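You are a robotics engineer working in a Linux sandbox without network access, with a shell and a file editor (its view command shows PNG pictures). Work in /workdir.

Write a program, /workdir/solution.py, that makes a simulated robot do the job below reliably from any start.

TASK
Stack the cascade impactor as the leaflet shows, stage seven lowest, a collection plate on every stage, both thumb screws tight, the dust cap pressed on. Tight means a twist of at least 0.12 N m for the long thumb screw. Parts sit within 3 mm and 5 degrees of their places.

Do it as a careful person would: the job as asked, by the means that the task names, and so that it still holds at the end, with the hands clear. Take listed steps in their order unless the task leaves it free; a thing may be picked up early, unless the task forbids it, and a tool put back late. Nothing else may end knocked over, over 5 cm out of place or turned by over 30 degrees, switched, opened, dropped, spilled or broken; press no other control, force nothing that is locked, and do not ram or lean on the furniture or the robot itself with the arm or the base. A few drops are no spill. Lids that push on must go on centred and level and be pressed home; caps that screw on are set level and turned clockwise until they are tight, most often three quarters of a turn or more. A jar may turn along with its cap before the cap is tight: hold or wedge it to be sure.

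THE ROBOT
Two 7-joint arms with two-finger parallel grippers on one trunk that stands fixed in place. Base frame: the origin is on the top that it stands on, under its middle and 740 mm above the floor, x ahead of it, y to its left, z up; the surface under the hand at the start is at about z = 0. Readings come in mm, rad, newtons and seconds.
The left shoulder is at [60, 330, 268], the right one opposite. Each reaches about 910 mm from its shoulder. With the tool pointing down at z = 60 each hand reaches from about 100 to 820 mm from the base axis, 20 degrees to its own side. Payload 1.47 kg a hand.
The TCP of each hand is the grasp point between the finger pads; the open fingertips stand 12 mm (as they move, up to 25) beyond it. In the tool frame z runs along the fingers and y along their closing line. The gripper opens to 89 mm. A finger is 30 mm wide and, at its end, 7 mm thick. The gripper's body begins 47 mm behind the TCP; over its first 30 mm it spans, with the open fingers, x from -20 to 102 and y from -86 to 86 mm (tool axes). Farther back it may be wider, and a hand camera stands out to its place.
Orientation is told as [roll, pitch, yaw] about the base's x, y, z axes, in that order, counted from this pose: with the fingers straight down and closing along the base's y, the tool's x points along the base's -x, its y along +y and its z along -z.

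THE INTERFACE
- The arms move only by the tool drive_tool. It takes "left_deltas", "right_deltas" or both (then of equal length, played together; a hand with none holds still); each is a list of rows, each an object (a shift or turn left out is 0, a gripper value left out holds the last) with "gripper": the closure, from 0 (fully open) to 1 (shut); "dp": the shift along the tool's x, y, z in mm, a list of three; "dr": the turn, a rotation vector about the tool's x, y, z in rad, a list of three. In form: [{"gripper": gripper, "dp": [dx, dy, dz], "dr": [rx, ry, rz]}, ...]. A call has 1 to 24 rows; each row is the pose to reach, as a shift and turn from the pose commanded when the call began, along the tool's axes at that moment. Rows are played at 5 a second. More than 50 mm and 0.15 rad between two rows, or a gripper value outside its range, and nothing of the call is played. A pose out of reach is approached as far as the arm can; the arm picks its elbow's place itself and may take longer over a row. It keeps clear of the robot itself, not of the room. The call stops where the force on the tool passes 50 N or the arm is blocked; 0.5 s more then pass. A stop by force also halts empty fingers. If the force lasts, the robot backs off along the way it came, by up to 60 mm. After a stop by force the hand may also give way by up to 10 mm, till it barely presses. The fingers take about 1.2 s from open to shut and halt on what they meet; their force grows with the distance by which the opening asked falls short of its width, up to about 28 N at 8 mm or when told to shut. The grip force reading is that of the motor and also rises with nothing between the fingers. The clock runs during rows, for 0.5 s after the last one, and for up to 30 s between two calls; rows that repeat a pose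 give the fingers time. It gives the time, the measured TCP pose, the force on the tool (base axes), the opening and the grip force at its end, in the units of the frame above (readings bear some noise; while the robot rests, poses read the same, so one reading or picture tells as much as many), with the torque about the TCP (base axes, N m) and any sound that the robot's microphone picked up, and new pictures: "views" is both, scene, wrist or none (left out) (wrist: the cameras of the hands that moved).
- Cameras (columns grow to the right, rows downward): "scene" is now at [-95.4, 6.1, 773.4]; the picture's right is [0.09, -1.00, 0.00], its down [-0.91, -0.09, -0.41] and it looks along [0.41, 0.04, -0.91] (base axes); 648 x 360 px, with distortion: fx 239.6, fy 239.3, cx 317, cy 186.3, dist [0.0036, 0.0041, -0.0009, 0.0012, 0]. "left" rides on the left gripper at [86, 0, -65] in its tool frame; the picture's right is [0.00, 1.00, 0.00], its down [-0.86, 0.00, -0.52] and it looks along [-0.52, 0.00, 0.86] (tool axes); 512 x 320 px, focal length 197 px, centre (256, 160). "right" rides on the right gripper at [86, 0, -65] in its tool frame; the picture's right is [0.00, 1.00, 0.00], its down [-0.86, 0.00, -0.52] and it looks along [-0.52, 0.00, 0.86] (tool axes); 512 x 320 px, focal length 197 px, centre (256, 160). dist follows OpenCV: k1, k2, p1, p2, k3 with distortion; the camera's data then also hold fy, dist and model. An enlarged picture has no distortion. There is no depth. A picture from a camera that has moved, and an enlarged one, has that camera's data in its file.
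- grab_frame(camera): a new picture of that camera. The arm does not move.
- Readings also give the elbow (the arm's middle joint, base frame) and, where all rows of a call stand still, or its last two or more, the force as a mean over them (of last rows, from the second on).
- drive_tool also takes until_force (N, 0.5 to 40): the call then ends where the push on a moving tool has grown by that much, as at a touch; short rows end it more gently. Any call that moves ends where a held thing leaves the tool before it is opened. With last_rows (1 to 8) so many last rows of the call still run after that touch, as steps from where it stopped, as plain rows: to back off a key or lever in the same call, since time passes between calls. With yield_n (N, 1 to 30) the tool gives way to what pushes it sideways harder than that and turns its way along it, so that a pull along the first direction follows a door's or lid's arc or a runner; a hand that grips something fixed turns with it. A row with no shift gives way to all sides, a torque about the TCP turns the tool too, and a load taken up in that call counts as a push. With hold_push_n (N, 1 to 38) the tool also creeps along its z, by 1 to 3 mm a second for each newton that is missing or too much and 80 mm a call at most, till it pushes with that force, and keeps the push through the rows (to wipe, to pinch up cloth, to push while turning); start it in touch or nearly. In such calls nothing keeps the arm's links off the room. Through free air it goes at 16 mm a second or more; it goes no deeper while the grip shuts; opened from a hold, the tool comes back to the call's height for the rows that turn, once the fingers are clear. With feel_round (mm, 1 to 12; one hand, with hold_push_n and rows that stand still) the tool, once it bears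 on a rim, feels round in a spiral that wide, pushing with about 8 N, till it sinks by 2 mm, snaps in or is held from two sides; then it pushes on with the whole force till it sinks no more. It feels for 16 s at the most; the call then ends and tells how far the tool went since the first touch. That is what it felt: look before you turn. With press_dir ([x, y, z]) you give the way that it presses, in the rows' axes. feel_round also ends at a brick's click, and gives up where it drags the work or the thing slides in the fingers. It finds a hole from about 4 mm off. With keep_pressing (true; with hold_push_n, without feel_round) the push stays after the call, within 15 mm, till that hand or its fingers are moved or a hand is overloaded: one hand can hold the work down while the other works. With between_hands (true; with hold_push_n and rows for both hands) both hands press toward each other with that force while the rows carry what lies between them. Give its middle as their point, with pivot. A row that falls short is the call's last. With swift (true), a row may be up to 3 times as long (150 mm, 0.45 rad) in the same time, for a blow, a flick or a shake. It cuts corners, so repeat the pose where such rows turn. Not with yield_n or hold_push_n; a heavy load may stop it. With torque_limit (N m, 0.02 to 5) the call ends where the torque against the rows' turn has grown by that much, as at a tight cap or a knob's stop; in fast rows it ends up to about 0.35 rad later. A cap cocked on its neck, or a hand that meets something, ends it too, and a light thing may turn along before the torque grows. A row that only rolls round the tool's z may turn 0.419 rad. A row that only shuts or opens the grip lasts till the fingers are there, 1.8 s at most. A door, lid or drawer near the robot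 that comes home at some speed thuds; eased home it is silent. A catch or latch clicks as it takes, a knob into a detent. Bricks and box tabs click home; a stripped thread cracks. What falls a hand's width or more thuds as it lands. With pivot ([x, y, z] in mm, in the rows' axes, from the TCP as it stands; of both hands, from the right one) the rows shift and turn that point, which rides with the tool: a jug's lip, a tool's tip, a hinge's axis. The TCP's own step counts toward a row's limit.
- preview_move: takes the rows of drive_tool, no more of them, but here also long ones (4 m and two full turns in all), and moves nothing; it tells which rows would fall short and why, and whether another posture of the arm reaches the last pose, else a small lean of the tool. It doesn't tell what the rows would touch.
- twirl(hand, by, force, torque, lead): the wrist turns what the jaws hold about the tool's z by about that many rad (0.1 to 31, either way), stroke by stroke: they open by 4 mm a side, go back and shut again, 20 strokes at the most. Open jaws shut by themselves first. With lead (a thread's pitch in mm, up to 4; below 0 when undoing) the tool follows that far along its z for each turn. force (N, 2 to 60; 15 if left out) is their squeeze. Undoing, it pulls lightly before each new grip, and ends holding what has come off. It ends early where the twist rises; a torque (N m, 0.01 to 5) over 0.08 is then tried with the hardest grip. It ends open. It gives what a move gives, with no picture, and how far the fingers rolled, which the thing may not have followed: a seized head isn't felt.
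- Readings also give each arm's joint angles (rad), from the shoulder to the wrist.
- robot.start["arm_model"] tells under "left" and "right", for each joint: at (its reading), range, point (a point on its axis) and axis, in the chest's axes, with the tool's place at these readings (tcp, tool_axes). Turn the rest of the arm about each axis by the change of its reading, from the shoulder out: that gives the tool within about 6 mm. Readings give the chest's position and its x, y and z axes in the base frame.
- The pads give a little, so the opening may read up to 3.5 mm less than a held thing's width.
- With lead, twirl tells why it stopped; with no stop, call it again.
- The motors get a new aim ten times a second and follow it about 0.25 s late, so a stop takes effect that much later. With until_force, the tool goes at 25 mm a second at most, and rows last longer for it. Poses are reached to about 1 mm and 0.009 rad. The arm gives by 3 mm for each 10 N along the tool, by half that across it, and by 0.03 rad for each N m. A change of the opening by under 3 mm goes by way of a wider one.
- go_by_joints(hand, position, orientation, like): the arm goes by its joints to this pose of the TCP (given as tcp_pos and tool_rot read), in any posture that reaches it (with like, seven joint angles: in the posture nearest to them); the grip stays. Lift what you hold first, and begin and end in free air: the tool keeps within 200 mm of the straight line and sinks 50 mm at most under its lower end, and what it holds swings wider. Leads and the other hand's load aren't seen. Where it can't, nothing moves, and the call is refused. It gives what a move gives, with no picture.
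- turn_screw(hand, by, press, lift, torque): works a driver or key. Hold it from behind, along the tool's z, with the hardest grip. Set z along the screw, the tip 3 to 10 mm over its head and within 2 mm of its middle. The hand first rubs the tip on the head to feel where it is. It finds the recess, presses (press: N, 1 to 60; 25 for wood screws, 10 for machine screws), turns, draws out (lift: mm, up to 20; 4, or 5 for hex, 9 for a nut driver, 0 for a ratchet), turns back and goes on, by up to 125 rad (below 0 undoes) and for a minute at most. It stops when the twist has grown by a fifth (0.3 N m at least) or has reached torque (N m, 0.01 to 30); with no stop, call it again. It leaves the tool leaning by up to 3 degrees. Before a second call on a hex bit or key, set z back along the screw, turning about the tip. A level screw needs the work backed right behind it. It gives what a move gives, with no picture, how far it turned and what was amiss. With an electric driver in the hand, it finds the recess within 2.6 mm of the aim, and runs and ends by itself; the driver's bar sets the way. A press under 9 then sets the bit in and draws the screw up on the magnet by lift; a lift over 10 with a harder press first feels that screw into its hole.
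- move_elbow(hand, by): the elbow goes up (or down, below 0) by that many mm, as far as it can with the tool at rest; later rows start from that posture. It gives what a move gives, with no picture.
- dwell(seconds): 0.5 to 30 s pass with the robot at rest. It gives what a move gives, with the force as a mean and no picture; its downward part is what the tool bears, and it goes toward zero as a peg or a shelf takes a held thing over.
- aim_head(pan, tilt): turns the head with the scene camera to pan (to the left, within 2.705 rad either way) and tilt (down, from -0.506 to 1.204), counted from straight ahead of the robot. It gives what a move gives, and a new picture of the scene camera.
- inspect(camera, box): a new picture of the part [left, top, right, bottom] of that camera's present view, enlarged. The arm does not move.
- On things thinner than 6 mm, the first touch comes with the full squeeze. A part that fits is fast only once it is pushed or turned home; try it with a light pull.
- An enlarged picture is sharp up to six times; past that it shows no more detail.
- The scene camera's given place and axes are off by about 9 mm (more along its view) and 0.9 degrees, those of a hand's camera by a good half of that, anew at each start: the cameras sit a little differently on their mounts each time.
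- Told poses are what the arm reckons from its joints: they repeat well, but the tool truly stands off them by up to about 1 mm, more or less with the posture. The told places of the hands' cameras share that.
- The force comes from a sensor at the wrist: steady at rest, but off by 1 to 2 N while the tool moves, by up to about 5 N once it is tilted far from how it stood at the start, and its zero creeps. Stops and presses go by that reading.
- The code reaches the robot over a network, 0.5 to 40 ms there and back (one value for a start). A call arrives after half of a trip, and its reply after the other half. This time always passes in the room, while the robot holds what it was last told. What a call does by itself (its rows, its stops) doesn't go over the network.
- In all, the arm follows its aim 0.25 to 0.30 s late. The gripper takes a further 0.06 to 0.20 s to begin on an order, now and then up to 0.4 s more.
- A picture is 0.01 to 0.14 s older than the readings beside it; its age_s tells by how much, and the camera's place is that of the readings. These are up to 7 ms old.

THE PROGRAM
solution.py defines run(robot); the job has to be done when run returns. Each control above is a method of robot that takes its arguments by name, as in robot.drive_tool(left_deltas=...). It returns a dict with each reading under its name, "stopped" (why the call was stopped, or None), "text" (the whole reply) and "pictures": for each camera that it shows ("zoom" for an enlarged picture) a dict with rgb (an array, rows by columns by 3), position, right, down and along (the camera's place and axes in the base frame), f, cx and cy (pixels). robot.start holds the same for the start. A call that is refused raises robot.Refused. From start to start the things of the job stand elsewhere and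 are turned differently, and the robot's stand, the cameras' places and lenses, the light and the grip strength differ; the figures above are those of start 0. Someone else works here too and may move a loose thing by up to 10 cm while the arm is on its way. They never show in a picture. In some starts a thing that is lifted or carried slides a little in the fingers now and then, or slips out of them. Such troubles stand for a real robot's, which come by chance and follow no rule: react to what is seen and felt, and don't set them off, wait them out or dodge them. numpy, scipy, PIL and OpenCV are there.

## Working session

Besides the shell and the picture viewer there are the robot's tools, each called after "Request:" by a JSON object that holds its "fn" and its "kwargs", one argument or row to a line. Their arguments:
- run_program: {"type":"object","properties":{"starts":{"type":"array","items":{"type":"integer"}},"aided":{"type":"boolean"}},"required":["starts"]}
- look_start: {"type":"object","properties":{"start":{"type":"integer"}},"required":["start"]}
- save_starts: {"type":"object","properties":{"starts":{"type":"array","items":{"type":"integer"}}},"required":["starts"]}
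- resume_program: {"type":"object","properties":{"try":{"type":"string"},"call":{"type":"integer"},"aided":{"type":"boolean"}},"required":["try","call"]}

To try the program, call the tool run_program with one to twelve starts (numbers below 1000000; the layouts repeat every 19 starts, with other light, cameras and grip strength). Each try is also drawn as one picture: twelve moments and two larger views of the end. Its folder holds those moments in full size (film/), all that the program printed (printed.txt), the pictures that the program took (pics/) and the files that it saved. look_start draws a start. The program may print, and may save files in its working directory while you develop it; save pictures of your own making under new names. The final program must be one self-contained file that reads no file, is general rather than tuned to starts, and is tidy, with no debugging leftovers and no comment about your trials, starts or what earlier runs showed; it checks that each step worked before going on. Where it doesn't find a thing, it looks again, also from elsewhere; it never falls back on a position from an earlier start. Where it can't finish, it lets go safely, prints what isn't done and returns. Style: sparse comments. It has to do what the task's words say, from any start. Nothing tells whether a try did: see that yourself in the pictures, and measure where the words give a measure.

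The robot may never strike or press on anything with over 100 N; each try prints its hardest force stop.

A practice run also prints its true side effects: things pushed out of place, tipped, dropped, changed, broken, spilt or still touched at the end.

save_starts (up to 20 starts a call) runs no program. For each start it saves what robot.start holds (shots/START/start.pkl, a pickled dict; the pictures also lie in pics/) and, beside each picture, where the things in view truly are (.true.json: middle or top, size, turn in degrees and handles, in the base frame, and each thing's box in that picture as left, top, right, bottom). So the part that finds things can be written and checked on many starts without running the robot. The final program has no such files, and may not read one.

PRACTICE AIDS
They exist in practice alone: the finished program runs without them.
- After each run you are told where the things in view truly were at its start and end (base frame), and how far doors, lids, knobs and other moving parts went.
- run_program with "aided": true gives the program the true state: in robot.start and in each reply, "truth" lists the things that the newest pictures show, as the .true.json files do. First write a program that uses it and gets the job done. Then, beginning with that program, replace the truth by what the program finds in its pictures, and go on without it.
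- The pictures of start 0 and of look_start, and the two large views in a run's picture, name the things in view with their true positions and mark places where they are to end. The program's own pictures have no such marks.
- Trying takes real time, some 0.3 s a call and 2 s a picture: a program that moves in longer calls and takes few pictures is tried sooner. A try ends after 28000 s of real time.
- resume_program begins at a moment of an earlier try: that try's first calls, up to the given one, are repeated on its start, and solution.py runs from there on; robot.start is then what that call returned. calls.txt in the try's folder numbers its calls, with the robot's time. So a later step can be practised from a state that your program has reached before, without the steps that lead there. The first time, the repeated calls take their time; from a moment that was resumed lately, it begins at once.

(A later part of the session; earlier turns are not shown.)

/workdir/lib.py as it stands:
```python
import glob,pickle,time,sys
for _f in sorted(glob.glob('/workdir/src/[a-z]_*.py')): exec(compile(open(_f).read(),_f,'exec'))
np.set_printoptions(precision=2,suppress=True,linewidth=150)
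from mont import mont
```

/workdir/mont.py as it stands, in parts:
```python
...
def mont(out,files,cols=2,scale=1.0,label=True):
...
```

Request:
{"fn": "run_program", "kwargs": {
  "starts": [58,59,60,61,62,63,64,65,66],
  "aided": true
}}

```text
start 58: the program ran to its end; ended at 32 s after 30 calls; force stops 0; side effects: none; picture: runs/011_start58/film.png
truly, at the start (base frame, mm): impactor base middle [196.0, 150.0, 38.0], turned 135.0 degrees; backup filter middle [115.0, 62.0, 5.0], turned -46.0 degrees; black jet stage middle [405.0, 231.0, 11.0], turned 36.0 degrees; collection plate middle [256.0, 263.0, 5.0], turned 74.0 degrees; purple jet stage middle [313.0, 204.0, 11.0], turned -54.0 degrees; collection plate middle [296.0, -104.0, 5.0], turned 46.0 degrees; blue jet stage middle [469.0, 446.0, 11.0], turned 46.0 degrees; collection plate middle [-43.0, 73.0, 5.0], turned 128.0 degrees; green jet stage middle [620.0, 424.0, 11.0], turned -138.0 degrees; collection plate middle [70.0, 120.0, 5.0], turned 13.0 degrees; yellow jet stage middle [327.0, 348.0, 11.0], turned 25.0 degrees; collection plate middle [14.0, -224.0, 5.0], turned -68.0 degrees; orange jet stage middle [465.0, 324.0, 11.0], turned -110.0 degrees; collection plate middle [154.0, -37.0, 5.0], turned -71.0 degrees; red jet stage middle [549.0, 379.0, 11.0], turned 69.0 degrees; collection plate middle [538.0, 187.0, 5.0], turned -4.0 degrees
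truly, at the end (base frame, mm): impactor base middle [196.0, 150.0, 38.0], turned 135.0 degrees; backup filter middle [115.0, 62.0, 5.0], turned -46.0 degrees; black jet stage middle [405.0, 231.0, 11.0], turned 36.0 degrees; collection plate middle [256.0, 263.0, 5.0], turned 74.0 degrees; purple jet stage middle [313.0, 204.0, 11.0], turned -54.0 degrees; collection plate middle [296.0, -104.0, 5.0], turned 46.0 degrees; blue jet stage middle [469.0, 446.0, 11.0], turned 46.0 degrees; collection plate middle [-43.0, 73.0, 5.0], turned 128.0 degrees; green jet stage middle [620.0, 424.0, 11.0], turned -138.0 degrees; collection plate middle [70.0, 120.0, 5.0], turned 13.0 degrees; yellow jet stage middle [327.0, 348.0, 11.0], turned 25.0 degrees; collection plate middle [14.0, -224.0, 5.0], turned -68.0 degrees; orange jet stage middle [465.0, 324.0, 11.0], turned -110.0 degrees; collection plate middle [154.0, -37.0, 5.0], turned -71.0 degrees; red jet stage middle [549.0, 379.0, 11.0], turned 69.0 degrees; collection plate middle [538.0, 187.0, 5.0], turned -4.0 degrees
1 views [] ['screw', 'cap', 'black stage'] cpu 12

start 59: the program ran to its end; ended at 33 s after 33 calls; force stops 0; side effects: none; picture: runs/011_start59/film.png
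truly, at the start (base frame, mm): impactor base middle [367.0, 368.0, 38.0], turned 48.0 degrees; backup filter middle [224.0, 282.0, 5.0], turned 170.0 degrees; black jet stage middle [570.0, 269.0, 11.0], turned -119.0 degrees; purple jet stage middle [341.0, 513.0, 11.0], turned 13.0 degrees; collection plate middle [134.0, 229.0, 5.0], turned -121.0 degrees; blue jet stage middle [378.0, 620.0, 11.0], turned -7.0 degrees; collection plate middle [271.0, 58.0, 5.0], turned -2.0 degrees; green jet stage middle [475.0, 290.0, 11.0], turned -128.0 degrees; collection plate middle [488.0, 202.0, 5.0], turned 42.0 degrees; yellow jet stage middle [577.0, 471.0, 11.0], turned -150.0 degrees; collection plate middle [32.0, -127.0, 5.0], turned 3.0 degrees; orange jet stage middle [622.0, 555.0, 11.0], turned -21.0 degrees; collection plate middle [435.0, 115.0, 5.0], turned 177.0 degrees; red jet stage middle [733.0, 387.0, 11.0], turned -37.0 degrees; collection plate middle [113.0, -147.0, 5.0], turned -61.0 degrees; inlet cone middle [514.0, 533.0, 31.0], turned -136.0 degrees
truly, at the end (base frame, mm): impactor base middle [367.0, 368.0, 38.0], turned 48.0 degrees; backup filter middle [224.0, 282.0, 5.0], turned 170.0 degrees; black jet stage middle [570.0, 269.0, 11.0], turned -119.0 degrees; collection plate middle [228.0, 450.0, 5.0], turned 171.0 degrees; purple jet stage middle [341.0, 513.0, 11.0], turned 13.0 degrees; collection plate middle [134.0, 229.0, 5.0], turned -121.0 degrees; blue jet stage middle [378.0, 620.0, 11.0], turned -7.0 degrees; collection plate middle [271.0, 58.0, 5.0], turned -2.0 degrees; green jet stage middle [475.0, 290.0, 11.0], turned -128.0 degrees; collection plate middle [488.0, 202.0, 5.0], turned 42.0 degrees; yellow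 jet stage middle [577.0, 471.0, 11.0], turned -150.0 degrees; collection plate middle [32.0, -127.0, 5.0], turned 3.0 degrees; orange jet stage middle [622.0, 555.0, 11.0], turned -21.0 degrees; collection plate middle [435.0, 115.0, 5.0], turned 177.0 degrees; red jet stage middle [733.0, 387.0, 11.0], turned -37.0 degrees; collection plate middle [113.0, -147.0, 5.0], turned -61.0 degrees
2 views [] [] cpu 15

start 60: the program ran to its end; ended at 32 s after 34 calls; force stops 0; side effects: none; picture: runs/011_start60/film.png
truly, at the start (base frame, mm): impactor base middle [169.0, 130.0, 38.0], turned -122.0 degrees; backup filter middle [376.0, 50.0, 5.0], turned -76.0 degrees; black jet stage middle [305.0, 385.0, 11.0], turned 84.0 degrees; collection plate middle [254.0, -18.0, 5.0], turned 106.0 degrees; collection plate middle [240.0, -167.0, 5.0], turned 171.0 degrees; collection plate middle [353.0, -44.0, 5.0], turned -120.0 degrees; green jet stage middle [365.0, 248.0, 11.0], turned -149.0 degrees; collection plate middle [295.0, 77.0, 5.0], turned 74.0 degrees; yellow jet stage middle [182.0, 298.0, 11.0], turned 130.0 degrees; collection plate middle [117.0, -62.0, 5.0], turned 9.0 degrees; orange jet stage middle [334.0, 514.0, 11.0], turned 100.0 degrees; collection plate middle [230.0, -108.0, 5.0], turned -88.0 degrees; red jet stage middle [279.0, 310.0, 11.0], turned -90.0 degrees; collection plate middle [420.0, -176.0, 5.0], turned 94.0 degrees; inlet cone middle [375.0, 129.0, 31.0], turned -153.0 degrees; clamp yoke middle [392.0, 385.0, 6.0], turned 88.0 degrees
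truly, at the end (base frame, mm): impactor base middle [169.0, 130.0, 38.0], turned -122.0 degrees; backup filter middle [376.0, 50.0, 5.0], turned -76.0 degrees; black jet stage middle [305.0, 385.0, 11.0], turned 84.0 degrees; collection plate middle [254.0, -18.0, 5.0], turned 106.0 degrees; purple jet stage middle [179.0, 424.0, 11.0], turned 111.0 degrees; collection plate middle [240.0, -167.0, 5.0], turned 171.0 degrees; blue jet stage middle [85.0, 472.0, 11.0], turned -91.0 degrees; collection plate middle [353.0, -44.0, 5.0], turned -120.0 degrees; green jet stage middle [365.0, 248.0, 11.0], turned -149.0 degrees; collection plate middle [295.0, 77.0, 5.0], turned 74.0 degrees; yellow jet stage middle [182.0, 298.0, 11.0], turned 130.0 degrees; collection plate middle [117.0, -62.0, 5.0], turned 9.0 degrees; orange jet stage middle [334.0, 514.0, 11.0], turned 100.0 degrees; collection plate middle [230.0, -108.0, 5.0], turned -88.0 degrees; red jet stage middle [279.0, 310.0, 11.0], turned -90.0 degrees; collection plate middle [420.0, -176.0, 5.0], turned 94.0 degrees
2 views [] ['plate', 'cap', 'screw', 'black stage'] cpu 16

start 61: the program ran to its end; ended at 24 s after 28 calls; force stops 0; side effects: none; picture: runs/011_start61/film.png
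truly, at the start (base frame, mm): impactor base middle [260.0, 164.0, 38.0], turned -130.0 degrees; backup filter middle [124.0, -14.0, 5.0], turned -28.0 degrees; black jet stage middle [401.0, 248.0, 11.0], turned 133.0 degrees; collection plate middle [195.0, -81.0, 5.0], turned 147.0 degrees; purple jet stage middle [349.0, 413.0, 11.0], turned -138.0 degrees; collection plate middle [233.0, -156.0, 5.0], turned 33.0 degrees; blue jet stage middle [267.0, 349.0, 11.0], turned -28.0 degrees; collection plate middle [285.0, -95.0, 5.0], turned -43.0 degrees; green jet stage middle [204.0, 285.0, 11.0], turned -132.0 degrees; collection plate middle [441.0, 190.0, 5.0], turned 157.0 degrees; yellow jet stage middle [567.0, 165.0, 11.0], turned -66.0 degrees; collection plate middle [114.0, 237.0, 5.0], turned -11.0 degrees; orange jet stage middle [443.0, 347.0, 11.0], turned 134.0 degrees; collection plate middle [121.0, -121.0, 5.0], turned -43.0 degrees; red jet stage middle [621.0, 386.0, 11.0], turned -5.0 degrees; collection plate middle [35.0, 177.0, 5.0], turned -84.0 degrees
truly, at the end (base frame, mm): impactor base middle [260.0, 164.0, 38.0], turned -130.0 degrees; backup filter middle [124.0, -14.0, 5.0], turned -28.0 degrees; black jet stage middle [401.0, 248.0, 11.0], turned 133.0 degrees; collection plate middle [195.0, -81.0, 5.0], turned 147.0 degrees; purple jet stage middle [349.0, 413.0, 11.0], turned -138.0 degrees; collection plate middle [233.0, -156.0, 5.0], turned 33.0 degrees; blue jet stage middle [267.0, 349.0, 11.0], turned -28.0 degrees; collection plate middle [285.0, -95.0, 5.0], turned -43.0 degrees; green jet stage middle [204.0, 285.0, 11.0], turned -132.0 degrees; collection plate middle [441.0, 190.0, 5.0], turned 157.0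 degrees; yellow jet stage middle [567.0, 165.0, 11.0], turned -66.0 degrees; collection plate middle [114.0, 237.0, 5.0], turned -11.0 degrees; orange jet stage middle [443.0, 347.0, 11.0], turned 134.0 degrees; collection plate middle [121.0, -121.0, 5.0], turned -43.0 degrees; red jet stage middle [621.0, 386.0, 11.0], turned -5.0 degrees; collection plate middle [35.0, 177.0, 5.0], turned -84.0 degrees
1 views [] [] cpu 12

start 62: the program ran to its end; ended at 69 s after 59 calls; force stops 0; side effects: none; picture: runs/011_start62/film.png
truly, at the start (base frame, mm): impactor base middle [202.0, -53.0, 38.0], turned -93.0 degrees; backup filter middle [380.0, -108.0, 5.0], turned -163.0 degrees; black jet stage middle [295.0, 215.0, 11.0], turned 28.0 degrees; collection plate middle [94.0, -209.0, 5.0], turned 149.0 degrees; purple jet stage middle [196.0, 253.0, 11.0], turned -74.0 degrees; blue jet stage middle [171.0, 390.0, 11.0], turned 21.0 degrees; collection plate middle [358.0, -351.0, 5.0], turned -127.0 degrees; green jet stage middle [418.0, 103.0, 11.0], turned 90.0 degrees; collection plate middle [212.0, -252.0, 5.0], turned -108.0 degrees; yellow jet stage middle [91.0, 147.0, 11.0], turned -155.0 degrees; collection plate middle [58.0, -122.0, 5.0], turned -96.0 degrees; orange jet stage middle [384.0, 280.0, 11.0], turned 87.0 degrees; collection plate middle [254.0, -394.0, 5.0], turned 167.0 degrees; red jet stage middle [225.0, 100.0, 11.0], turned -80.0 degrees; collection plate middle [190.0, -331.0, 5.0], turned 3.0 degrees; inlet cone middle [503.0, 130.0, 31.0], turned 43.0 degrees
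truly, at the end (base frame, mm): impactor base middle [202.0, -53.0, 38.0], turned -93.0 degrees; backup filter middle [380.0, -108.0, 5.0], turned -163.0 degrees; black jet stage middle [295.0, 215.0, 11.0], turned 28.0 degrees; collection plate middle [94.0, -209.0, 5.0], turned 149.0 degrees; purple jet stage middle [196.0, 253.0, 11.0], turned -74.0 degrees; collection plate middle [202.0, -578.0, 5.0], turned 97.0 degrees; blue jet stage middle [171.0, 390.0, 11.0], turned 21.0 degrees; collection plate middle [358.0, -351.0, 5.0], turned -127.0 degrees; green jet stage middle [418.0, 103.0, 11.0], turned 90.0 degrees; collection plate middle [212.0, -252.0, 5.0], turned -108.0 degrees; yellow jet stage middle [91.0, 147.0, 11.0], turned -155.0 degrees; collection plate middle [58.0, -122.0, 5.0], turned -96.0 degrees; orange jet stage middle [384.0, 280.0, 11.0], turned 87.0 degrees; collection plate middle [254.0, -394.0, 5.0], turned 167.0 degrees; red jet stage middle [225.0, 100.0, 11.0], turned -80.0 degrees; collection plate middle [190.0, -331.0, 5.0], turned 3.0 degrees
5 views ['filter', 'cap', 'screw'] ['filter', 'plate', 'cap', 'screw', 'base'] cpu 28

start 63: the program ran to its end; ended at 56 s after 55 calls; force stops 0; side effects: none; picture: runs/011_start63/film.png
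truly, at the start (base frame, mm): impactor base middle [338.0, -305.0, 38.0], turned -51.0 degrees; backup filter middle [677.0, -371.0, 5.0], turned -177.0 degrees; black jet stage middle [199.0, -87.0, 11.0], turned -45.0 degrees; collection plate middle [426.0, -72.0, 5.0], turned -39.0 degrees; purple jet stage middle [200.0, -187.0, 11.0], turned 53.0 degrees; collection plate middle [480.0, -391.0, 5.0], turned 148.0 degrees; blue jet stage middle [185.0, 74.0, 11.0], turned -20.0 degrees; collection plate middle [463.0, -470.0, 5.0], turned 116.0 degrees; green jet stage middle [371.0, -124.0, 11.0], turned -153.0 degrees; collection plate middle [250.0, -472.0, 5.0], turned -98.0 degrees; yellow jet stage middle [0.0, -144.0, 11.0], turned 117.0 degrees; collection plate middle [556.0, -353.0, 5.0], turned -66.0 degrees; orange jet stage middle [106.0, -34.0, 11.0], turned -106.0 degrees; collection plate middle [672.0, -491.0, 5.0], turned 19.0 degrees; red jet stage middle [198.0, -376.0, 11.0], turned -88.0 degrees; collection plate middle [340.0, -514.0, 5.0], turned 172.0 degrees
truly, at the end (base frame, mm): impactor base middle [338.0, -305.0, 38.0], turned -51.0 degrees; backup filter middle [677.0, -371.0, 5.0], turned -177.0 degrees; black jet stage middle [199.0, -87.0, 11.0], turned -45.0 degrees; collection plate middle [426.0, -72.0, 5.0], turned -39.0 degrees; purple jet stage middle [200.0, -187.0, 11.0], turned 53.0 degrees; collection plate middle [480.0, -391.0, 5.0], turned 148.0 degrees; blue jet stage middle [185.0, 74.0, 11.0], turned -20.0 degrees; collection plate middle [463.0, -470.0, 5.0], turned 116.0 degrees; green jet stage middle [371.0, -124.0, 11.0], turned -153.0 degrees; collection plate middle [250.0, -472.0, 5.0], turned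 -98.0 degrees; yellow jet stage middle [0.0, -144.0, 11.0], turned 117.0 degrees; collection plate middle [556.0, -353.0, 5.0], turned -66.0 degrees; orange jet stage middle [106.0, -34.0, 11.0], turned -106.0 degrees; collection plate middle [672.0, -491.0, 5.0], turned 19.0 degrees; red jet stage middle [198.0, -376.0, 11.0], turned -88.0 degrees; collection plate middle [340.0, -514.0, 5.0], turned 172.0 degrees
5 views ['cap', 'black stage', 'screw', 'plate'] ['cap', 'black stage', 'screw', 'plate'] cpu 23

start 64: the program ran to its end; ended at 63 s after 52 calls; force stops 0; side effects: none; picture: runs/011_start64/film.png
truly, at the start (base frame, mm): impactor base middle [313.0, 238.0, 38.0], turned -135.0 degrees; backup filter middle [216.0, 323.0, 5.0], turned -38.0 degrees; black jet stage middle [281.0, 403.0, 11.0], turned -147.0 degrees; collection plate middle [172.0, 132.0, 5.0], turned -57.0 degrees; purple jet stage middle [451.0, 118.0, 11.0], turned -19.0 degrees; collection plate middle [289.0, 56.0, 5.0], turned 121.0 degrees; blue jet stage middle [480.0, 504.0, 11.0], turned -129.0 degrees; collection plate middle [254.0, -37.0, 5.0], turned -158.0 degrees; green jet stage middle [688.0, 463.0, 11.0], turned -39.0 degrees; collection plate middle [57.0, 173.0, 5.0], turned 108.0 degrees; yellow jet stage middle [592.0, 344.0, 11.0], turned -1.0 degrees; collection plate middle [100.0, -158.0, 5.0], turned 57.0 degrees; orange jet stage middle [570.0, 461.0, 11.0], turned 46.0 degrees; collection plate middle [-7.0, 208.0, 5.0], turned -40.0 degrees; red jet stage middle [491.0, 296.0, 11.0], turned -104.0 degrees; collection plate middle [529.0, 188.0, 5.0], turned -37.0 degrees
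truly, at the end (base frame, mm): impactor base middle [313.0, 238.0, 38.0], turned -135.0 degrees; backup filter middle [216.0, 323.0, 5.0], turned -38.0 degrees; black jet stage middle [281.0, 403.0, 11.0], turned -147.0 degrees; collection plate middle [172.0, 132.0, 5.0], turned -57.0 degrees; purple jet stage middle [451.0, 118.0, 11.0], turned -19.0 degrees; collection plate middle [289.0, 56.0, 5.0], turned 121.0 degrees; blue jet stage middle [480.0, 504.0, 11.0], turned -129.0 degrees; collection plate middle [254.0, -37.0, 5.0], turned -158.0 degrees; green jet stage middle [688.0, 463.0, 11.0], turned -39.0 degrees; collection plate middle [57.0, 173.0, 5.0], turned 108.0 degrees; yellow jet stage middle [592.0, 344.0, 11.0], turned -1.0 degrees; collection plate middle [100.0, -158.0, 5.0], turned 57.0 degrees; orange jet stage middle [570.0, 461.0, 11.0], turned 46.0 degrees; collection plate middle [-7.0, 208.0, 5.0], turned -40.0 degrees; red jet stage middle [491.0, 296.0, 11.0], turned -104.0 degrees; collection plate middle [529.0, 188.0, 5.0], turned -37.0 degrees
4 views ['plate', 'cap', 'base'] ['cap', 'base'] cpu 24

start 65: the program ran to its end; ended at 89 s after 78 calls; force stops 0; side effects: none; picture: runs/011_start65/film.png
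truly, at the start (base frame, mm): impactor base middle [175.0, 354.0, 38.0], turned 89.0 degrees; backup filter middle [178.0, 173.0, 5.0], turned 145.0 degrees; black jet stage middle [362.0, 683.0, 11.0], turned -96.0 degrees; collection plate middle [80.0, -61.0, 5.0], turned -153.0 degrees; purple jet stage middle [247.0, 530.0, 11.0], turned 108.0 degrees; collection plate middle [164.0, -23.0, 5.0], turned -27.0 degrees; blue jet stage middle [112.0, 650.0, 11.0], turned -129.0 degrees; collection plate middle [299.0, -126.0, 5.0], turned -120.0 degrees; green jet stage middle [360.0, 183.0, 11.0], turned 178.0 degrees; collection plate middle [77.0, -205.0, 5.0], turned 124.0 degrees; yellow jet stage middle [76.0, 543.0, 11.0], turned -60.0 degrees; collection plate middle [286.0, 6.0, 5.0], turned -54.0 degrees; orange jet stage middle [221.0, 676.0, 11.0], turned -78.0 degrees; collection plate middle [67.0, 183.0, 5.0], turned -170.0 degrees; red jet stage middle [252.0, 155.0, 11.0], turned 175.0 degrees; collection plate middle [355.0, 55.0, 5.0], turned 25.0 degrees
truly, at the end (base frame, mm): impactor base middle [175.0, 354.0, 38.0], turned 89.0 degrees; backup filter middle [178.0, 173.0, 5.0], turned 145.0 degrees; black jet stage middle [362.0, 683.0, 11.0], turned -96.0 degrees; collection plate middle [80.0, -61.0, 5.0], turned -153.0 degrees; purple jet stage middle [247.0, 530.0, 11.0], turned 108.0 degrees; collection plate middle [164.0, -23.0, 5.0], turned -27.0 degrees; blue jet stage middle [112.0, 650.0, 11.0], turned -129.0 degrees; collection plate middle [299.0, -126.0, 5.0], turned -120.0 degrees; green jet stage middle [360.0, 183.0, 11.0], turned 178.0 degrees; collection plate middle [77.0, -205.0, 5.0], turned 124.0 degrees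; yellow jet stage middle [76.0, 543.0, 11.0], turned -60.0 degrees; collection plate middle [286.0, 6.0, 5.0], turned -54.0 degrees; orange jet stage middle [221.0, 676.0, 11.0], turned -78.0 degrees; collection plate middle [67.0, 183.0, 5.0], turned -170.0 degrees; red jet stage middle [252.0, 155.0, 11.0], turned 175.0 degrees; collection plate middle [355.0, 55.0, 5.0], turned 25.0 degrees
8 views ['base'] ['plate', 'base'] cpu 39

start 66: the program ran to its end; ended at 35 s after 35 calls; force stops 0; side effects: none; picture: runs/011_start66/film.png
truly, at the start (base frame, mm): impactor base middle [226.0, 129.0, 38.0], turned -95.0 degrees; backup filter middle [297.0, -75.0, 5.0], turned 56.0 degrees; black jet stage middle [120.0, 120.0, 11.0], turned -95.0 degrees; collection plate middle [226.0, -105.0, 5.0], turned -67.0 degrees; purple jet stage middle [111.0, -22.0, 11.0], turned -124.0 degrees; collection plate middle [330.0, -222.0, 5.0], turned 99.0 degrees; blue jet stage middle [494.0, 323.0, 11.0], turned -95.0 degrees; collection plate middle [333.0, -313.0, 5.0], turned 180.0 degrees; green jet stage middle [384.0, 163.0, 11.0], turned 54.0 degrees; collection plate middle [297.0, -150.0, 5.0], turned -99.0 degrees; yellow jet stage middle [315.0, 271.0, 11.0], turned -85.0 degrees; collection plate middle [128.0, -127.0, 5.0], turned 91.0 degrees; orange jet stage middle [306.0, 552.0, 11.0], turned 143.0 degrees; collection plate middle [161.0, -358.0, 5.0], turned 65.0 degrees; collection plate middle [391.0, 22.0, 5.0], turned 29.0 degrees; inlet cone middle [307.0, 373.0, 31.0], turned -49.0 degrees
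truly, at the end (base frame, mm): impactor base middle [226.0, 129.0, 38.0], turned -95.0 degrees; backup filter middle [297.0, -75.0, 5.0], turned 56.0 degrees; black jet stage middle [120.0, 120.0, 11.0], turned -95.0 degrees; collection plate middle [226.0, -105.0, 5.0], turned -67.0 degrees; purple jet stage middle [111.0, -22.0, 11.0], turned -124.0 degrees; collection plate middle [330.0, -222.0, 5.0], turned 99.0 degrees; blue jet stage middle [494.0, 323.0, 11.0], turned -95.0 degrees; collection plate middle [333.0, -313.0, 5.0], turned 180.0 degrees; green jet stage middle [384.0, 163.0, 11.0], turned 54.0 degrees; collection plate middle [297.0, -150.0, 5.0], turned -99.0 degrees; yellow jet stage middle [315.0, 271.0, 11.0], turned -85.0 degrees; collection plate middle [128.0, -127.0, 5.0], turned 91.0 degrees; orange jet stage middle [306.0, 552.0, 11.0], turned 143.0 degrees; collection plate middle [161.0, -358.0, 5.0], turned 65.0 degrees; red jet stage middle [210.0, 434.0, 11.0], turned 100.0 degrees; collection plate middle [391.0, 22.0, 5.0], turned 29.0 degrees
2 views [] [] cpu 15
```

Request:
{"fn": "run_program", "kwargs": {
  "starts": [67,68,69,70,71,72,73,74,75],
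  "aided": true
}}

```text
start 67: the program ran to its end; ended at 34 s after 34 calls; force stops 0; side effects: none; picture: runs/012_start67/film.png
truly, at the start (base frame, mm): impactor base middle [290.0, 271.0, 38.0], turned -108.0 degrees; backup filter middle [345.0, 87.0, 5.0], turned -26.0 degrees; black jet stage middle [688.0, 429.0, 11.0], turned -114.0 degrees; collection plate middle [505.0, 137.0, 5.0], turned 110.0 degrees; purple jet stage middle [325.0, 468.0, 11.0], turned -123.0 degrees; collection plate middle [289.0, 33.0, 5.0], turned -83.0 degrees; blue jet stage middle [518.0, 605.0, 11.0], turned -46.0 degrees; collection plate middle [-138.0, 59.0, 5.0], turned 5.0 degrees; green jet stage middle [550.0, 214.0, 11.0], turned 8.0 degrees; collection plate middle [245.0, 107.0, 5.0], turned 58.0 degrees; yellow jet stage middle [441.0, 524.0, 11.0], turned -35.0 degrees; collection plate middle [403.0, 45.0, 5.0], turned -83.0 degrees; orange jet stage middle [425.0, 377.0, 11.0], turned -76.0 degrees; collection plate middle [44.0, 132.0, 5.0], turned 126.0 degrees; red jet stage middle [525.0, 328.0, 11.0], turned 66.0 degrees; collection plate middle [291.0, -87.0, 5.0], turned -134.0 degrees
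truly, at the end (base frame, mm): impactor base middle [290.0, 271.0, 38.0], turned -108.0 degrees; backup filter middle [345.0, 87.0, 5.0], turned -26.0 degrees; black jet stage middle [688.0, 429.0, 11.0], turned -114.0 degrees; collection plate middle [505.0, 137.0, 5.0], turned 110.0 degrees; purple jet stage middle [325.0, 468.0, 11.0], turned -123.0 degrees; collection plate middle [289.0, 33.0, 5.0], turned -83.0 degrees; blue jet stage middle [518.0, 605.0, 11.0], turned -46.0 degrees; collection plate middle [-138.0, 59.0, 5.0], turned 5.0 degrees; green jet stage middle [550.0, 214.0, 11.0], turned 8.0 degrees; collection plate middle [245.0, 107.0, 5.0], turned 58.0 degrees; yellow jet stage middle [441.0, 524.0, 11.0], turned -35.0 degrees; collection plate middle [403.0, 45.0, 5.0], turned -83.0 degrees; orange jet stage middle [425.0, 377.0, 11.0], turned -76.0 degrees; collection plate middle [44.0, 132.0, 5.0], turned 126.0 degrees; red jet stage middle [525.0, 328.0, 11.0], turned 66.0 degrees; collection plate middle [291.0, -87.0, 5.0], turned -134.0 degrees
2 views [] [] cpu 15

start 68: the program ran to its end; ended at 34 s after 34 calls; force stops 0; side effects: none; picture: runs/012_start68/film.png
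truly, at the start (base frame, mm): impactor base middle [322.0, 229.0, 38.0], turned -142.0 degrees; backup filter middle [134.0, 264.0, 5.0], turned 131.0 degrees; black jet stage middle [466.0, 532.0, 11.0], turned 74.0 degrees; collection plate middle [85.0, 149.0, 5.0], turned -168.0 degrees; purple jet stage middle [447.0, 420.0, 11.0], turned 39.0 degrees; collection plate middle [243.0, 297.0, 5.0], turned -28.0 degrees; blue jet stage middle [606.0, 255.0, 11.0], turned 163.0 degrees; collection plate middle [286.0, 56.0, 5.0], turned -122.0 degrees; green jet stage middle [474.0, 314.0, 11.0], turned -24.0 degrees; collection plate middle [356.0, -36.0, 5.0], turned -77.0 degrees; yellow jet stage middle [275.0, 391.0, 11.0], turned -127.0 degrees; collection plate middle [390.0, 36.0, 5.0], turned -94.0 degrees; orange jet stage middle [598.0, 491.0, 11.0], turned 7.0 degrees; collection plate middle [-48.0, 103.0, 5.0], turned -128.0 degrees; red jet stage middle [471.0, 121.0, 11.0], turned 117.0 degrees; collection plate middle [218.0, 100.0, 5.0], turned 22.0 degrees
truly, at the end (base frame, mm): impactor base middle [322.0, 229.0, 38.0], turned -142.0 degrees; backup filter middle [134.0, 264.0, 5.0], turned 131.0 degrees; black jet stage middle [466.0, 532.0, 11.0], turned 74.0 degrees; collection plate middle [85.0, 149.0, 5.0], turned -168.0 degrees; purple jet stage middle [447.0, 420.0, 11.0], turned 39.0 degrees; collection plate middle [243.0, 297.0, 5.0], turned -28.0 degrees; blue jet stage middle [606.0, 255.0, 11.0], turned 163.0 degrees; collection plate middle [286.0, 56.0, 5.0], turned -122.0 degrees; green jet stage middle [474.0, 314.0, 11.0], turned -24.0 degrees; collection plate middle [356.0, -36.0, 5.0], turned -77.0 degrees;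 yellow jet stage middle [275.0, 391.0, 11.0], turned -127.0 degrees; collection plate middle [390.0, 36.0, 5.0], turned -94.0 degrees; orange jet stage middle [598.0, 491.0, 11.0], turned 7.0 degrees; collection plate middle [-48.0, 103.0, 5.0], turned -128.0 degrees; red jet stage middle [471.0, 121.0, 11.0], turned 117.0 degrees; collection plate middle [218.0, 100.0, 5.0], turned 22.0 degrees
2 views ['cap', 'screw'] ['cap', 'screw'] cpu 16

start 69: the program ran to its end; ended at 108 s after 91 calls; force stops 0; side effects: none; picture: runs/012_start69/film.png
truly, at the start (base frame, mm): impactor base middle [342.0, 209.0, 38.0], turned -157.0 degrees; backup filter middle [166.0, 211.0, 5.0], turned -57.0 degrees; black jet stage middle [250.0, 479.0, 11.0], turned -139.0 degrees; purple jet stage middle [263.0, 379.0, 11.0], turned -52.0 degrees; collection plate middle [134.0, 21.0, 5.0], turned -44.0 degrees; blue jet stage middle [524.0, 542.0, 11.0], turned 19.0 degrees; collection plate middle [-42.0, 126.0, 5.0], turned -68.0 degrees; green jet stage middle [614.0, 302.0, 11.0], turned -87.0 degrees; collection plate middle [528.0, 128.0, 5.0], turned -122.0 degrees; yellow jet stage middle [437.0, 351.0, 11.0], turned 133.0 degrees; collection plate middle [227.0, 74.0, 5.0], turned 82.0 degrees; orange jet stage middle [712.0, 261.0, 11.0], turned 113.0 degrees; collection plate middle [265.0, 1.0, 5.0], turned 97.0 degrees; red jet stage middle [429.0, 65.0, 11.0], turned 69.0 degrees; collection plate middle [132.0, 112.0, 5.0], turned -142.0 degrees; inlet cone middle [585.0, 421.0, 31.0], turned -172.0 degrees
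truly, at the end (base frame, mm): impactor base middle [342.0, 209.0, 38.0], turned -157.0 degrees; backup filter middle [166.0, 211.0, 5.0], turned -57.0 degrees; black jet stage middle [250.0, 479.0, 11.0], turned -139.0 degrees; collection plate middle [-126.0, -45.0, 5.0], turned -17.0 degrees; purple jet stage middle [263.0, 379.0, 11.0], turned -52.0 degrees; collection plate middle [134.0, 21.0, 5.0], turned -44.0 degrees; blue jet stage middle [524.0, 542.0, 11.0], turned 19.0 degrees; collection plate middle [-42.0, 126.0, 5.0], turned -68.0 degrees; green jet stage middle [614.0, 302.0, 11.0], turned -87.0 degrees; collection plate middle [528.0, 128.0, 5.0], turned -122.0 degrees; yellow jet stage middle [437.0, 351.0, 11.0], turned 133.0 degrees; collection plate middle [227.0, 74.0, 5.0], turned 82.0 degrees; orange jet stage middle [712.0, 261.0, 11.0], turned 113.0 degrees; collection plate middle [265.0, 1.0, 5.0], turned 97.0 degrees; red jet stage middle [429.0, 65.0, 11.0], turned 69.0 degrees; collection plate middle [132.0, 112.0, 5.0], turned -142.0 degrees
9 views ['base', 'black stage', 'screw', 'purple stage', 'cap', 'filter'] ['plate', 'base', 'black stage', 'screw', 'cap', 'filter'] cpu 42

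start 70: the program ran to its end; ended at 16 s after 7 calls; force stops 0; side effects: none; picture: runs/012_start70/film.png
truly, at the start (base frame, mm): impactor base middle [337.0, -226.0, 38.0], turned -47.0 degrees; backup filter middle [415.0, -42.0, 5.0], turned -138.0 degrees; black jet stage middle [210.0, -39.0, 11.0], turned -37.0 degrees; collection plate middle [250.0, -339.0, 5.0], turned 37.0 degrees; purple jet stage middle [468.0, -102.0, 11.0], turned -97.0 degrees; collection plate middle [468.0, -305.0, 5.0], turned 156.0 degrees; blue jet stage middle [284.0, 24.0, 11.0], turned 9.0 degrees; collection plate middle [656.0, -267.0, 5.0], turned -84.0 degrees; green jet stage middle [256.0, -110.0, 11.0], turned -46.0 degrees; collection plate middle [777.0, -366.0, 5.0], turned -171.0 degrees; yellow jet stage middle [153.0, -245.0, 11.0], turned 172.0 degrees; collection plate middle [574.0, -426.0, 5.0], turned 154.0 degrees; orange jet stage middle [94.0, 112.0, 11.0], turned 35.0 degrees; collection plate middle [502.0, -502.0, 5.0], turned 14.0 degrees; red jet stage middle [99.0, -102.0, 11.0], turned 20.0 degrees; collection plate middle [506.0, -377.0, 5.0], turned -173.0 degrees
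truly, at the end (base frame, mm): impactor base middle [337.0, -226.0, 38.0], turned -47.0 degrees; backup filter middle [415.0, -42.0, 5.0], turned -138.0 degrees; black jet stage middle [210.0, -39.0, 11.0], turned -37.0 degrees; collection plate middle [250.0, -339.0, 5.0], turned 37.0 degrees; purple jet stage middle [468.0, -102.0, 11.0], turned -97.0 degrees; collection plate middle [468.0, -305.0, 5.0], turned 156.0 degrees; blue jet stage middle [284.0, 24.0, 11.0], turned 9.0 degrees; collection plate middle [656.0, -267.0, 5.0], turned -84.0 degrees; green jet stage middle [256.0, -110.0, 11.0], turned -46.0 degrees; collection plate middle [777.0, -366.0, 5.0], turned -171.0 degrees; yellow jet stage middle [153.0, -245.0, 11.0], turned 172.0 degrees; collection plate middle [574.0, -426.0, 5.0], turned 154.0 degrees; orange jet stage middle [94.0, 112.0, 11.0], turned 35.0 degrees; collection plate middle [502.0, -502.0, 5.0], turned 14.0 degrees; red jet stage middle [99.0, -102.0, 11.0], turned 20.0 degrees; collection plate middle [506.0, -377.0, 5.0], turned -173.0 degrees
Traceback (most recent call last):
  File "solution.py", line 1090, in run
    b.survey()
    ~~~~~~~~^^
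  File "solution.py", line 1034, in survey
    raise Trouble('the leaflet and the wall behind it are not in sight')
<run_path>.Trouble: the leaflet and the wall behind it are not in sight

start 71: the program ran to its end; ended at 32 s after 33 calls; force stops 0; side effects: none; picture: runs/012_start71/film.png
truly, at the start (base frame, mm): impactor base middle [284.0, -354.0, 38.0], turned 176.0 degrees; backup filter middle [671.0, -378.0, 5.0], turned -121.0 degrees; black jet stage middle [181.0, -226.0, 11.0], turned 135.0 degrees; collection plate middle [473.0, -505.0, 5.0], turned 123.0 degrees; purple jet stage middle [265.0, -7.0, 11.0], turned -8.0 degrees; collection plate middle [491.0, -395.0, 5.0], turned -102.0 degrees; blue jet stage middle [-96.0, -121.0, 11.0], turned -137.0 degrees; collection plate middle [708.0, -460.0, 5.0], turned -83.0 degrees; green jet stage middle [484.0, -163.0, 11.0], turned 107.0 degrees; collection plate middle [559.0, -451.0, 5.0], turned -12.0 degrees; yellow jet stage middle [85.0, -167.0, 11.0], turned 69.0 degrees; collection plate middle [399.0, -702.0, 5.0], turned 60.0 degrees; orange jet stage middle [121.0, -7.0, 11.0], turned -130.0 degrees; collection plate middle [453.0, -599.0, 5.0], turned -9.0 degrees; red jet stage middle [223.0, -112.0, 11.0], turned 27.0 degrees; collection plate middle [615.0, -280.0, 5.0], turned 23.0 degrees
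truly, at the end (base frame, mm): impactor base middle [284.0, -354.0, 38.0], turned 176.0 degrees; backup filter middle [671.0, -378.0, 5.0], turned -121.0 degrees; black jet stage middle [181.0, -226.0, 11.0], turned 135.0 degrees; collection plate middle [473.0, -505.0, 5.0], turned 123.0 degrees; purple jet stage middle [265.0, -7.0, 11.0], turned -8.0 degrees; collection plate middle [491.0, -395.0, 5.0], turned -102.0 degrees; blue jet stage middle [-96.0, -121.0, 11.0], turned -137.0 degrees; collection plate middle [708.0, -460.0, 5.0], turned -83.0 degrees; green jet stage middle [484.0, -163.0, 11.0], turned 107.0 degrees; collection plate middle [559.0, -451.0, 5.0], turned -12.0 degrees; yellow jet stage middle [85.0, -167.0, 11.0], turned 69.0 degrees; collection plate middle [399.0, -702.0, 5.0], turned 60.0 degrees; orange jet stage middle [121.0, -7.0, 11.0], turned -130.0 degrees; collection plate middle [453.0, -599.0, 5.0], turned -9.0 degrees; red jet stage middle [223.0, -112.0, 11.0], turned 27.0 degrees; collection plate middle [615.0, -280.0, 5.0], turned 23.0 degrees
2 views [] [] cpu 15

start 72: the program ran to its end; ended at 93 s after 85 calls; force stops 0; side effects: none; picture: runs/012_start72/film.png
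truly, at the start (base frame, mm): impactor base middle [211.0, 52.0, 38.0], turned -89.0 degrees; black jet stage middle [376.0, 434.0, 11.0], turned -5.0 degrees; collection plate middle [165.0, -99.0, 5.0], turned -53.0 degrees; purple jet stage middle [70.0, 180.0, 11.0], turned -98.0 degrees; collection plate middle [337.0, -152.0, 5.0], turned 65.0 degrees; collection plate middle [48.0, -178.0, 5.0], turned -78.0 degrees; yellow jet stage middle [287.0, 402.0, 11.0], turned 158.0 degrees; collection plate middle [246.0, -193.0, 5.0], turned 131.0 degrees; orange jet stage middle [251.0, 304.0, 11.0], turned 150.0 degrees; collection plate middle [419.0, -262.0, 5.0], turned -140.0 degrees; red jet stage middle [161.0, 237.0, 11.0], turned 162.0 degrees; collection plate middle [314.0, -59.0, 5.0], turned -1.0 degrees; inlet cone middle [387.0, 210.0, 31.0], turned -70.0 degrees; clamp yoke middle [383.0, 45.0, 6.0], turned -95.0 degrees; long thumb screw middle [197.0, -332.0, 86.0], turned -90.0 degrees; long thumb screw middle [266.0, -332.0, 86.0], turned -90.0 degrees
truly, at the end (base frame, mm): impactor base middle [211.0, 52.0, 38.0], turned -89.0 degrees; backup filter middle [84.0, -4.0, 5.0], turned 115.0 degrees; black jet stage middle [376.0, 434.0, 11.0], turned -5.0 degrees; collection plate middle [165.0, -99.0, 5.0], turned -53.0 degrees; purple jet stage middle [70.0, 180.0, 11.0], turned -98.0 degrees; collection plate middle [139.0, -461.0, 5.0], turned 54.0 degrees; blue jet stage middle [113.0, 425.0, 11.0], turned 102.0 degrees; collection plate middle [337.0, -152.0, 5.0], turned 65.0 degrees; green jet stage middle [211.0, 516.0, 11.0], turned 170.0 degrees; collection plate middle [48.0, -178.0, 5.0], turned -78.0 degrees; yellow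 jet stage middle [287.0, 402.0, 11.0], turned 158.0 degrees; collection plate middle [246.0, -193.0, 5.0], turned 131.0 degrees; orange jet stage middle [251.0, 304.0, 11.0], turned 150.0 degrees; collection plate middle [419.0, -262.0, 5.0], turned -140.0 degrees; red jet stage middle [161.0, 237.0, 11.0], turned 162.0 degrees; collection plate middle [314.0, -59.0, 5.0], turned -1.0 degrees
9 views ['screw', 'plate', 'base', 'filter'] ['screw', 'base', 'black stage', 'filter'] cpu 40

start 73: the program ran to its end; ended at 29 s after 28 calls; force stops 0; side effects: none; picture: runs/012_start73/film.png
truly, at the start (base frame, mm): impactor base middle [235.0, 123.0, 38.0], turned -136.0 degrees; backup filter middle [131.0, 185.0, 5.0], turned -85.0 degrees; black jet stage middle [461.0, 334.0, 11.0], turned -150.0 degrees; collection plate middle [257.0, 297.0, 5.0], turned 36.0 degrees; purple jet stage middle [285.0, 23.0, 11.0], turned 97.0 degrees; collection plate middle [181.0, 255.0, 5.0], turned -47.0 degrees; blue jet stage middle [647.0, 397.0, 11.0], turned -3.0 degrees; collection plate middle [295.0, -102.0, 5.0], turned -90.0 degrees; green jet stage middle [395.0, 9.0, 11.0], turned -46.0 degrees; collection plate middle [458.0, 145.0, 5.0], turned 83.0 degrees; yellow jet stage middle [600.0, 482.0, 11.0], turned -12.0 degrees; collection plate middle [91.0, 41.0, 5.0], turned -168.0 degrees; orange jet stage middle [582.0, 279.0, 11.0], turned -76.0 degrees; collection plate middle [375.0, 167.0, 5.0], turned -146.0 degrees; red jet stage middle [368.0, 295.0, 11.0], turned 164.0 degrees; collection plate middle [174.0, -59.0, 5.0], turned -128.0 degrees
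truly, at the end (base frame, mm): impactor base middle [235.0, 123.0, 38.0], turned -136.0 degrees; backup filter middle [131.0, 185.0, 5.0], turned -85.0 degrees; black jet stage middle [461.0, 334.0, 11.0], turned -150.0 degrees; collection plate middle [257.0, 297.0, 5.0], turned 36.0 degrees; purple jet stage middle [285.0, 23.0, 11.0], turned 97.0 degrees; collection plate middle [181.0, 255.0, 5.0], turned -47.0 degrees; blue jet stage middle [647.0, 397.0, 11.0], turned -3.0 degrees; collection plate middle [295.0, -102.0, 5.0], turned -90.0 degrees; green jet stage middle [395.0, 9.0, 11.0], turned -46.0 degrees; collection plate middle [458.0, 145.0, 5.0], turned 83.0 degrees; yellow jet stage middle [600.0, 482.0, 11.0], turned -12.0 degrees; collection plate middle [91.0, 41.0, 5.0], turned -168.0 degrees; orange jet stage middle [582.0, 279.0, 11.0], turned -76.0 degrees; collection plate middle [375.0, 167.0, 5.0], turned -146.0 degrees; red jet stage middle [368.0, 295.0, 11.0], turned 164.0 degrees; collection plate middle [174.0, -59.0, 5.0], turned -128.0 degrees
1 views [] ['base', 'plate', 'cap'] cpu 12

start 74: the program ran to its end; ended at 70 s after 61 calls; force stops 0; side effects: none; picture: runs/012_start74/film.png
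truly, at the start (base frame, mm): impactor base middle [183.0, 309.0, 38.0], turned -97.0 degrees; backup filter middle [221.0, 38.0, 5.0], turned 34.0 degrees; black jet stage middle [38.0, 662.0, 11.0], turned -118.0 degrees; collection plate middle [322.0, 165.0, 5.0], turned 106.0 degrees; purple jet stage middle [54.0, 199.0, 11.0], turned 175.0 degrees; collection plate middle [335.0, 82.0, 5.0], turned -98.0 degrees; blue jet stage middle [195.0, 611.0, 11.0], turned 142.0 degrees; collection plate middle [376.0, -24.0, 5.0], turned 95.0 degrees; green jet stage middle [347.0, 287.0, 11.0], turned 85.0 degrees; collection plate middle [130.0, 174.0, 5.0], turned -59.0 degrees; yellow jet stage middle [21.0, 446.0, 11.0], turned -172.0 degrees; collection plate middle [414.0, 205.0, 5.0], turned 7.0 degrees; orange jet stage middle [313.0, 712.0, 11.0], turned 43.0 degrees; collection plate middle [219.0, 155.0, 5.0], turned 1.0 degrees; collection plate middle [7.0, 92.0, 5.0], turned -13.0 degrees; inlet cone middle [348.0, 491.0, 31.0], turned -123.0 degrees
truly, at the end (base frame, mm): impactor base middle [183.0, 309.0, 38.0], turned -97.0 degrees; backup filter middle [221.0, 38.0, 5.0], turned 34.0 degrees; black jet stage middle [38.0, 662.0, 11.0], turned -118.0 degrees; collection plate middle [322.0, 165.0, 5.0], turned 106.0 degrees; purple jet stage middle [54.0, 199.0, 11.0], turned 175.0 degrees; collection plate middle [335.0, 82.0, 5.0], turned -98.0 degrees; blue jet stage middle [195.0, 611.0, 11.0], turned 142.0 degrees; collection plate middle [376.0, -24.0, 5.0], turned 95.0 degrees; green jet stage middle [347.0, 287.0, 11.0], turned 85.0 degrees; collection plate middle [130.0, 174.0, 5.0], turned -59.0 degrees; yellow jet stage middle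 [21.0, 446.0, 11.0], turned -172.0 degrees; collection plate middle [414.0, 205.0, 5.0], turned 7.0 degrees; orange jet stage middle [313.0, 712.0, 11.0], turned 43.0 degrees; collection plate middle [219.0, 155.0, 5.0], turned 1.0 degrees; red jet stage middle [201.0, 483.0, 11.0], turned -42.0 degrees; collection plate middle [7.0, 92.0, 5.0], turned -13.0 degrees
5 views ['plate', 'screw', 'filter'] ['base', 'cap', 'plate', 'screw', 'filter'] cpu 28

start 75: the program ran to its end; ended at 32 s after 34 calls; force stops 0; side effects: none; picture: runs/012_start75/film.png
truly, at the start (base frame, mm): impactor base middle [355.0, -316.0, 38.0], turned -52.0 degrees; backup filter middle [444.0, -444.0, 5.0], turned 23.0 degrees; black jet stage middle [176.0, -249.0, 11.0], turned -88.0 degrees; collection plate middle [194.0, -359.0, 5.0], turned 134.0 degrees; purple jet stage middle [104.0, 109.0, 11.0], turned -64.0 degrees; collection plate middle [280.0, -486.0, 5.0], turned 117.0 degrees; blue jet stage middle [215.0, -82.0, 11.0], turned 156.0 degrees; collection plate middle [551.0, -447.0, 5.0], turned 113.0 degrees; green jet stage middle [118.0, -129.0, 11.0], turned 6.0 degrees; collection plate middle [541.0, -226.0, 5.0], turned 141.0 degrees; yellow jet stage middle [340.0, -99.0, 11.0], turned 131.0 degrees; collection plate middle [377.0, -502.0, 5.0], turned -177.0 degrees; orange jet stage middle [317.0, 30.0, 11.0], turned -62.0 degrees; collection plate middle [614.0, -361.0, 5.0], turned -73.0 degrees; red jet stage middle [479.0, -151.0, 11.0], turned 31.0 degrees; collection plate middle [482.0, -515.0, 5.0], turned -137.0 degrees
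truly, at the end (base frame, mm): impactor base middle [355.0, -316.0, 38.0], turned -52.0 degrees; backup filter middle [444.0, -444.0, 5.0], turned 23.0 degrees; black jet stage middle [176.0, -249.0, 11.0], turned -88.0 degrees; collection plate middle [194.0, -359.0, 5.0], turned 134.0 degrees; purple jet stage middle [104.0, 109.0, 11.0], turned -64.0 degrees; collection plate middle [280.0, -486.0, 5.0], turned 117.0 degrees; blue jet stage middle [215.0, -82.0, 11.0], turned 156.0 degrees; collection plate middle [551.0, -447.0, 5.0], turned 113.0 degrees; green jet stage middle [118.0, -129.0, 11.0], turned 6.0 degrees; collection plate middle [541.0, -226.0, 5.0], turned 141.0 degrees; yellow jet stage middle [340.0, -99.0, 11.0], turned 131.0 degrees; collection plate middle [377.0, -502.0, 5.0], turned -177.0 degrees; orange jet stage middle [317.0, 30.0, 11.0], turned -62.0 degrees; collection plate middle [614.0, -361.0, 5.0], turned -73.0 degrees; red jet stage middle [479.0, -151.0, 11.0], turned 31.0 degrees; collection plate middle [482.0, -515.0, 5.0], turned -137.0 degrees
2 views [] ['cap'] cpu 14
```

```bash
cd /workdir && python3 - <<'E'
from chk import *
ims=[]
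for n in (62,63,65,69,72):
    L=pickle.load(open(glob.glob(f'runs/01?_start{n}/log.pkl')[0],'rb'))
    ims.append(cv2.resize(L['V'][0]['rgb'][...,::-1],(540,300),interpolation=cv2.INTER_AREA))
fs=sorted(glob.glob('runs/012_start70/pics/*scene.png'));print(fs)
ims.append(cv2.resize(cv2.imread(fs[1]),(540,300)))
mont('tmp/m.png',ims,3,1)
E
```

```text
['runs/012_start70/pics/000_scene.png', 'runs/012_start70/pics/007_scene.png', 'runs/012_start70/pics/008_scene.png', 'runs/012_start70/pics/009_scene.png']
```

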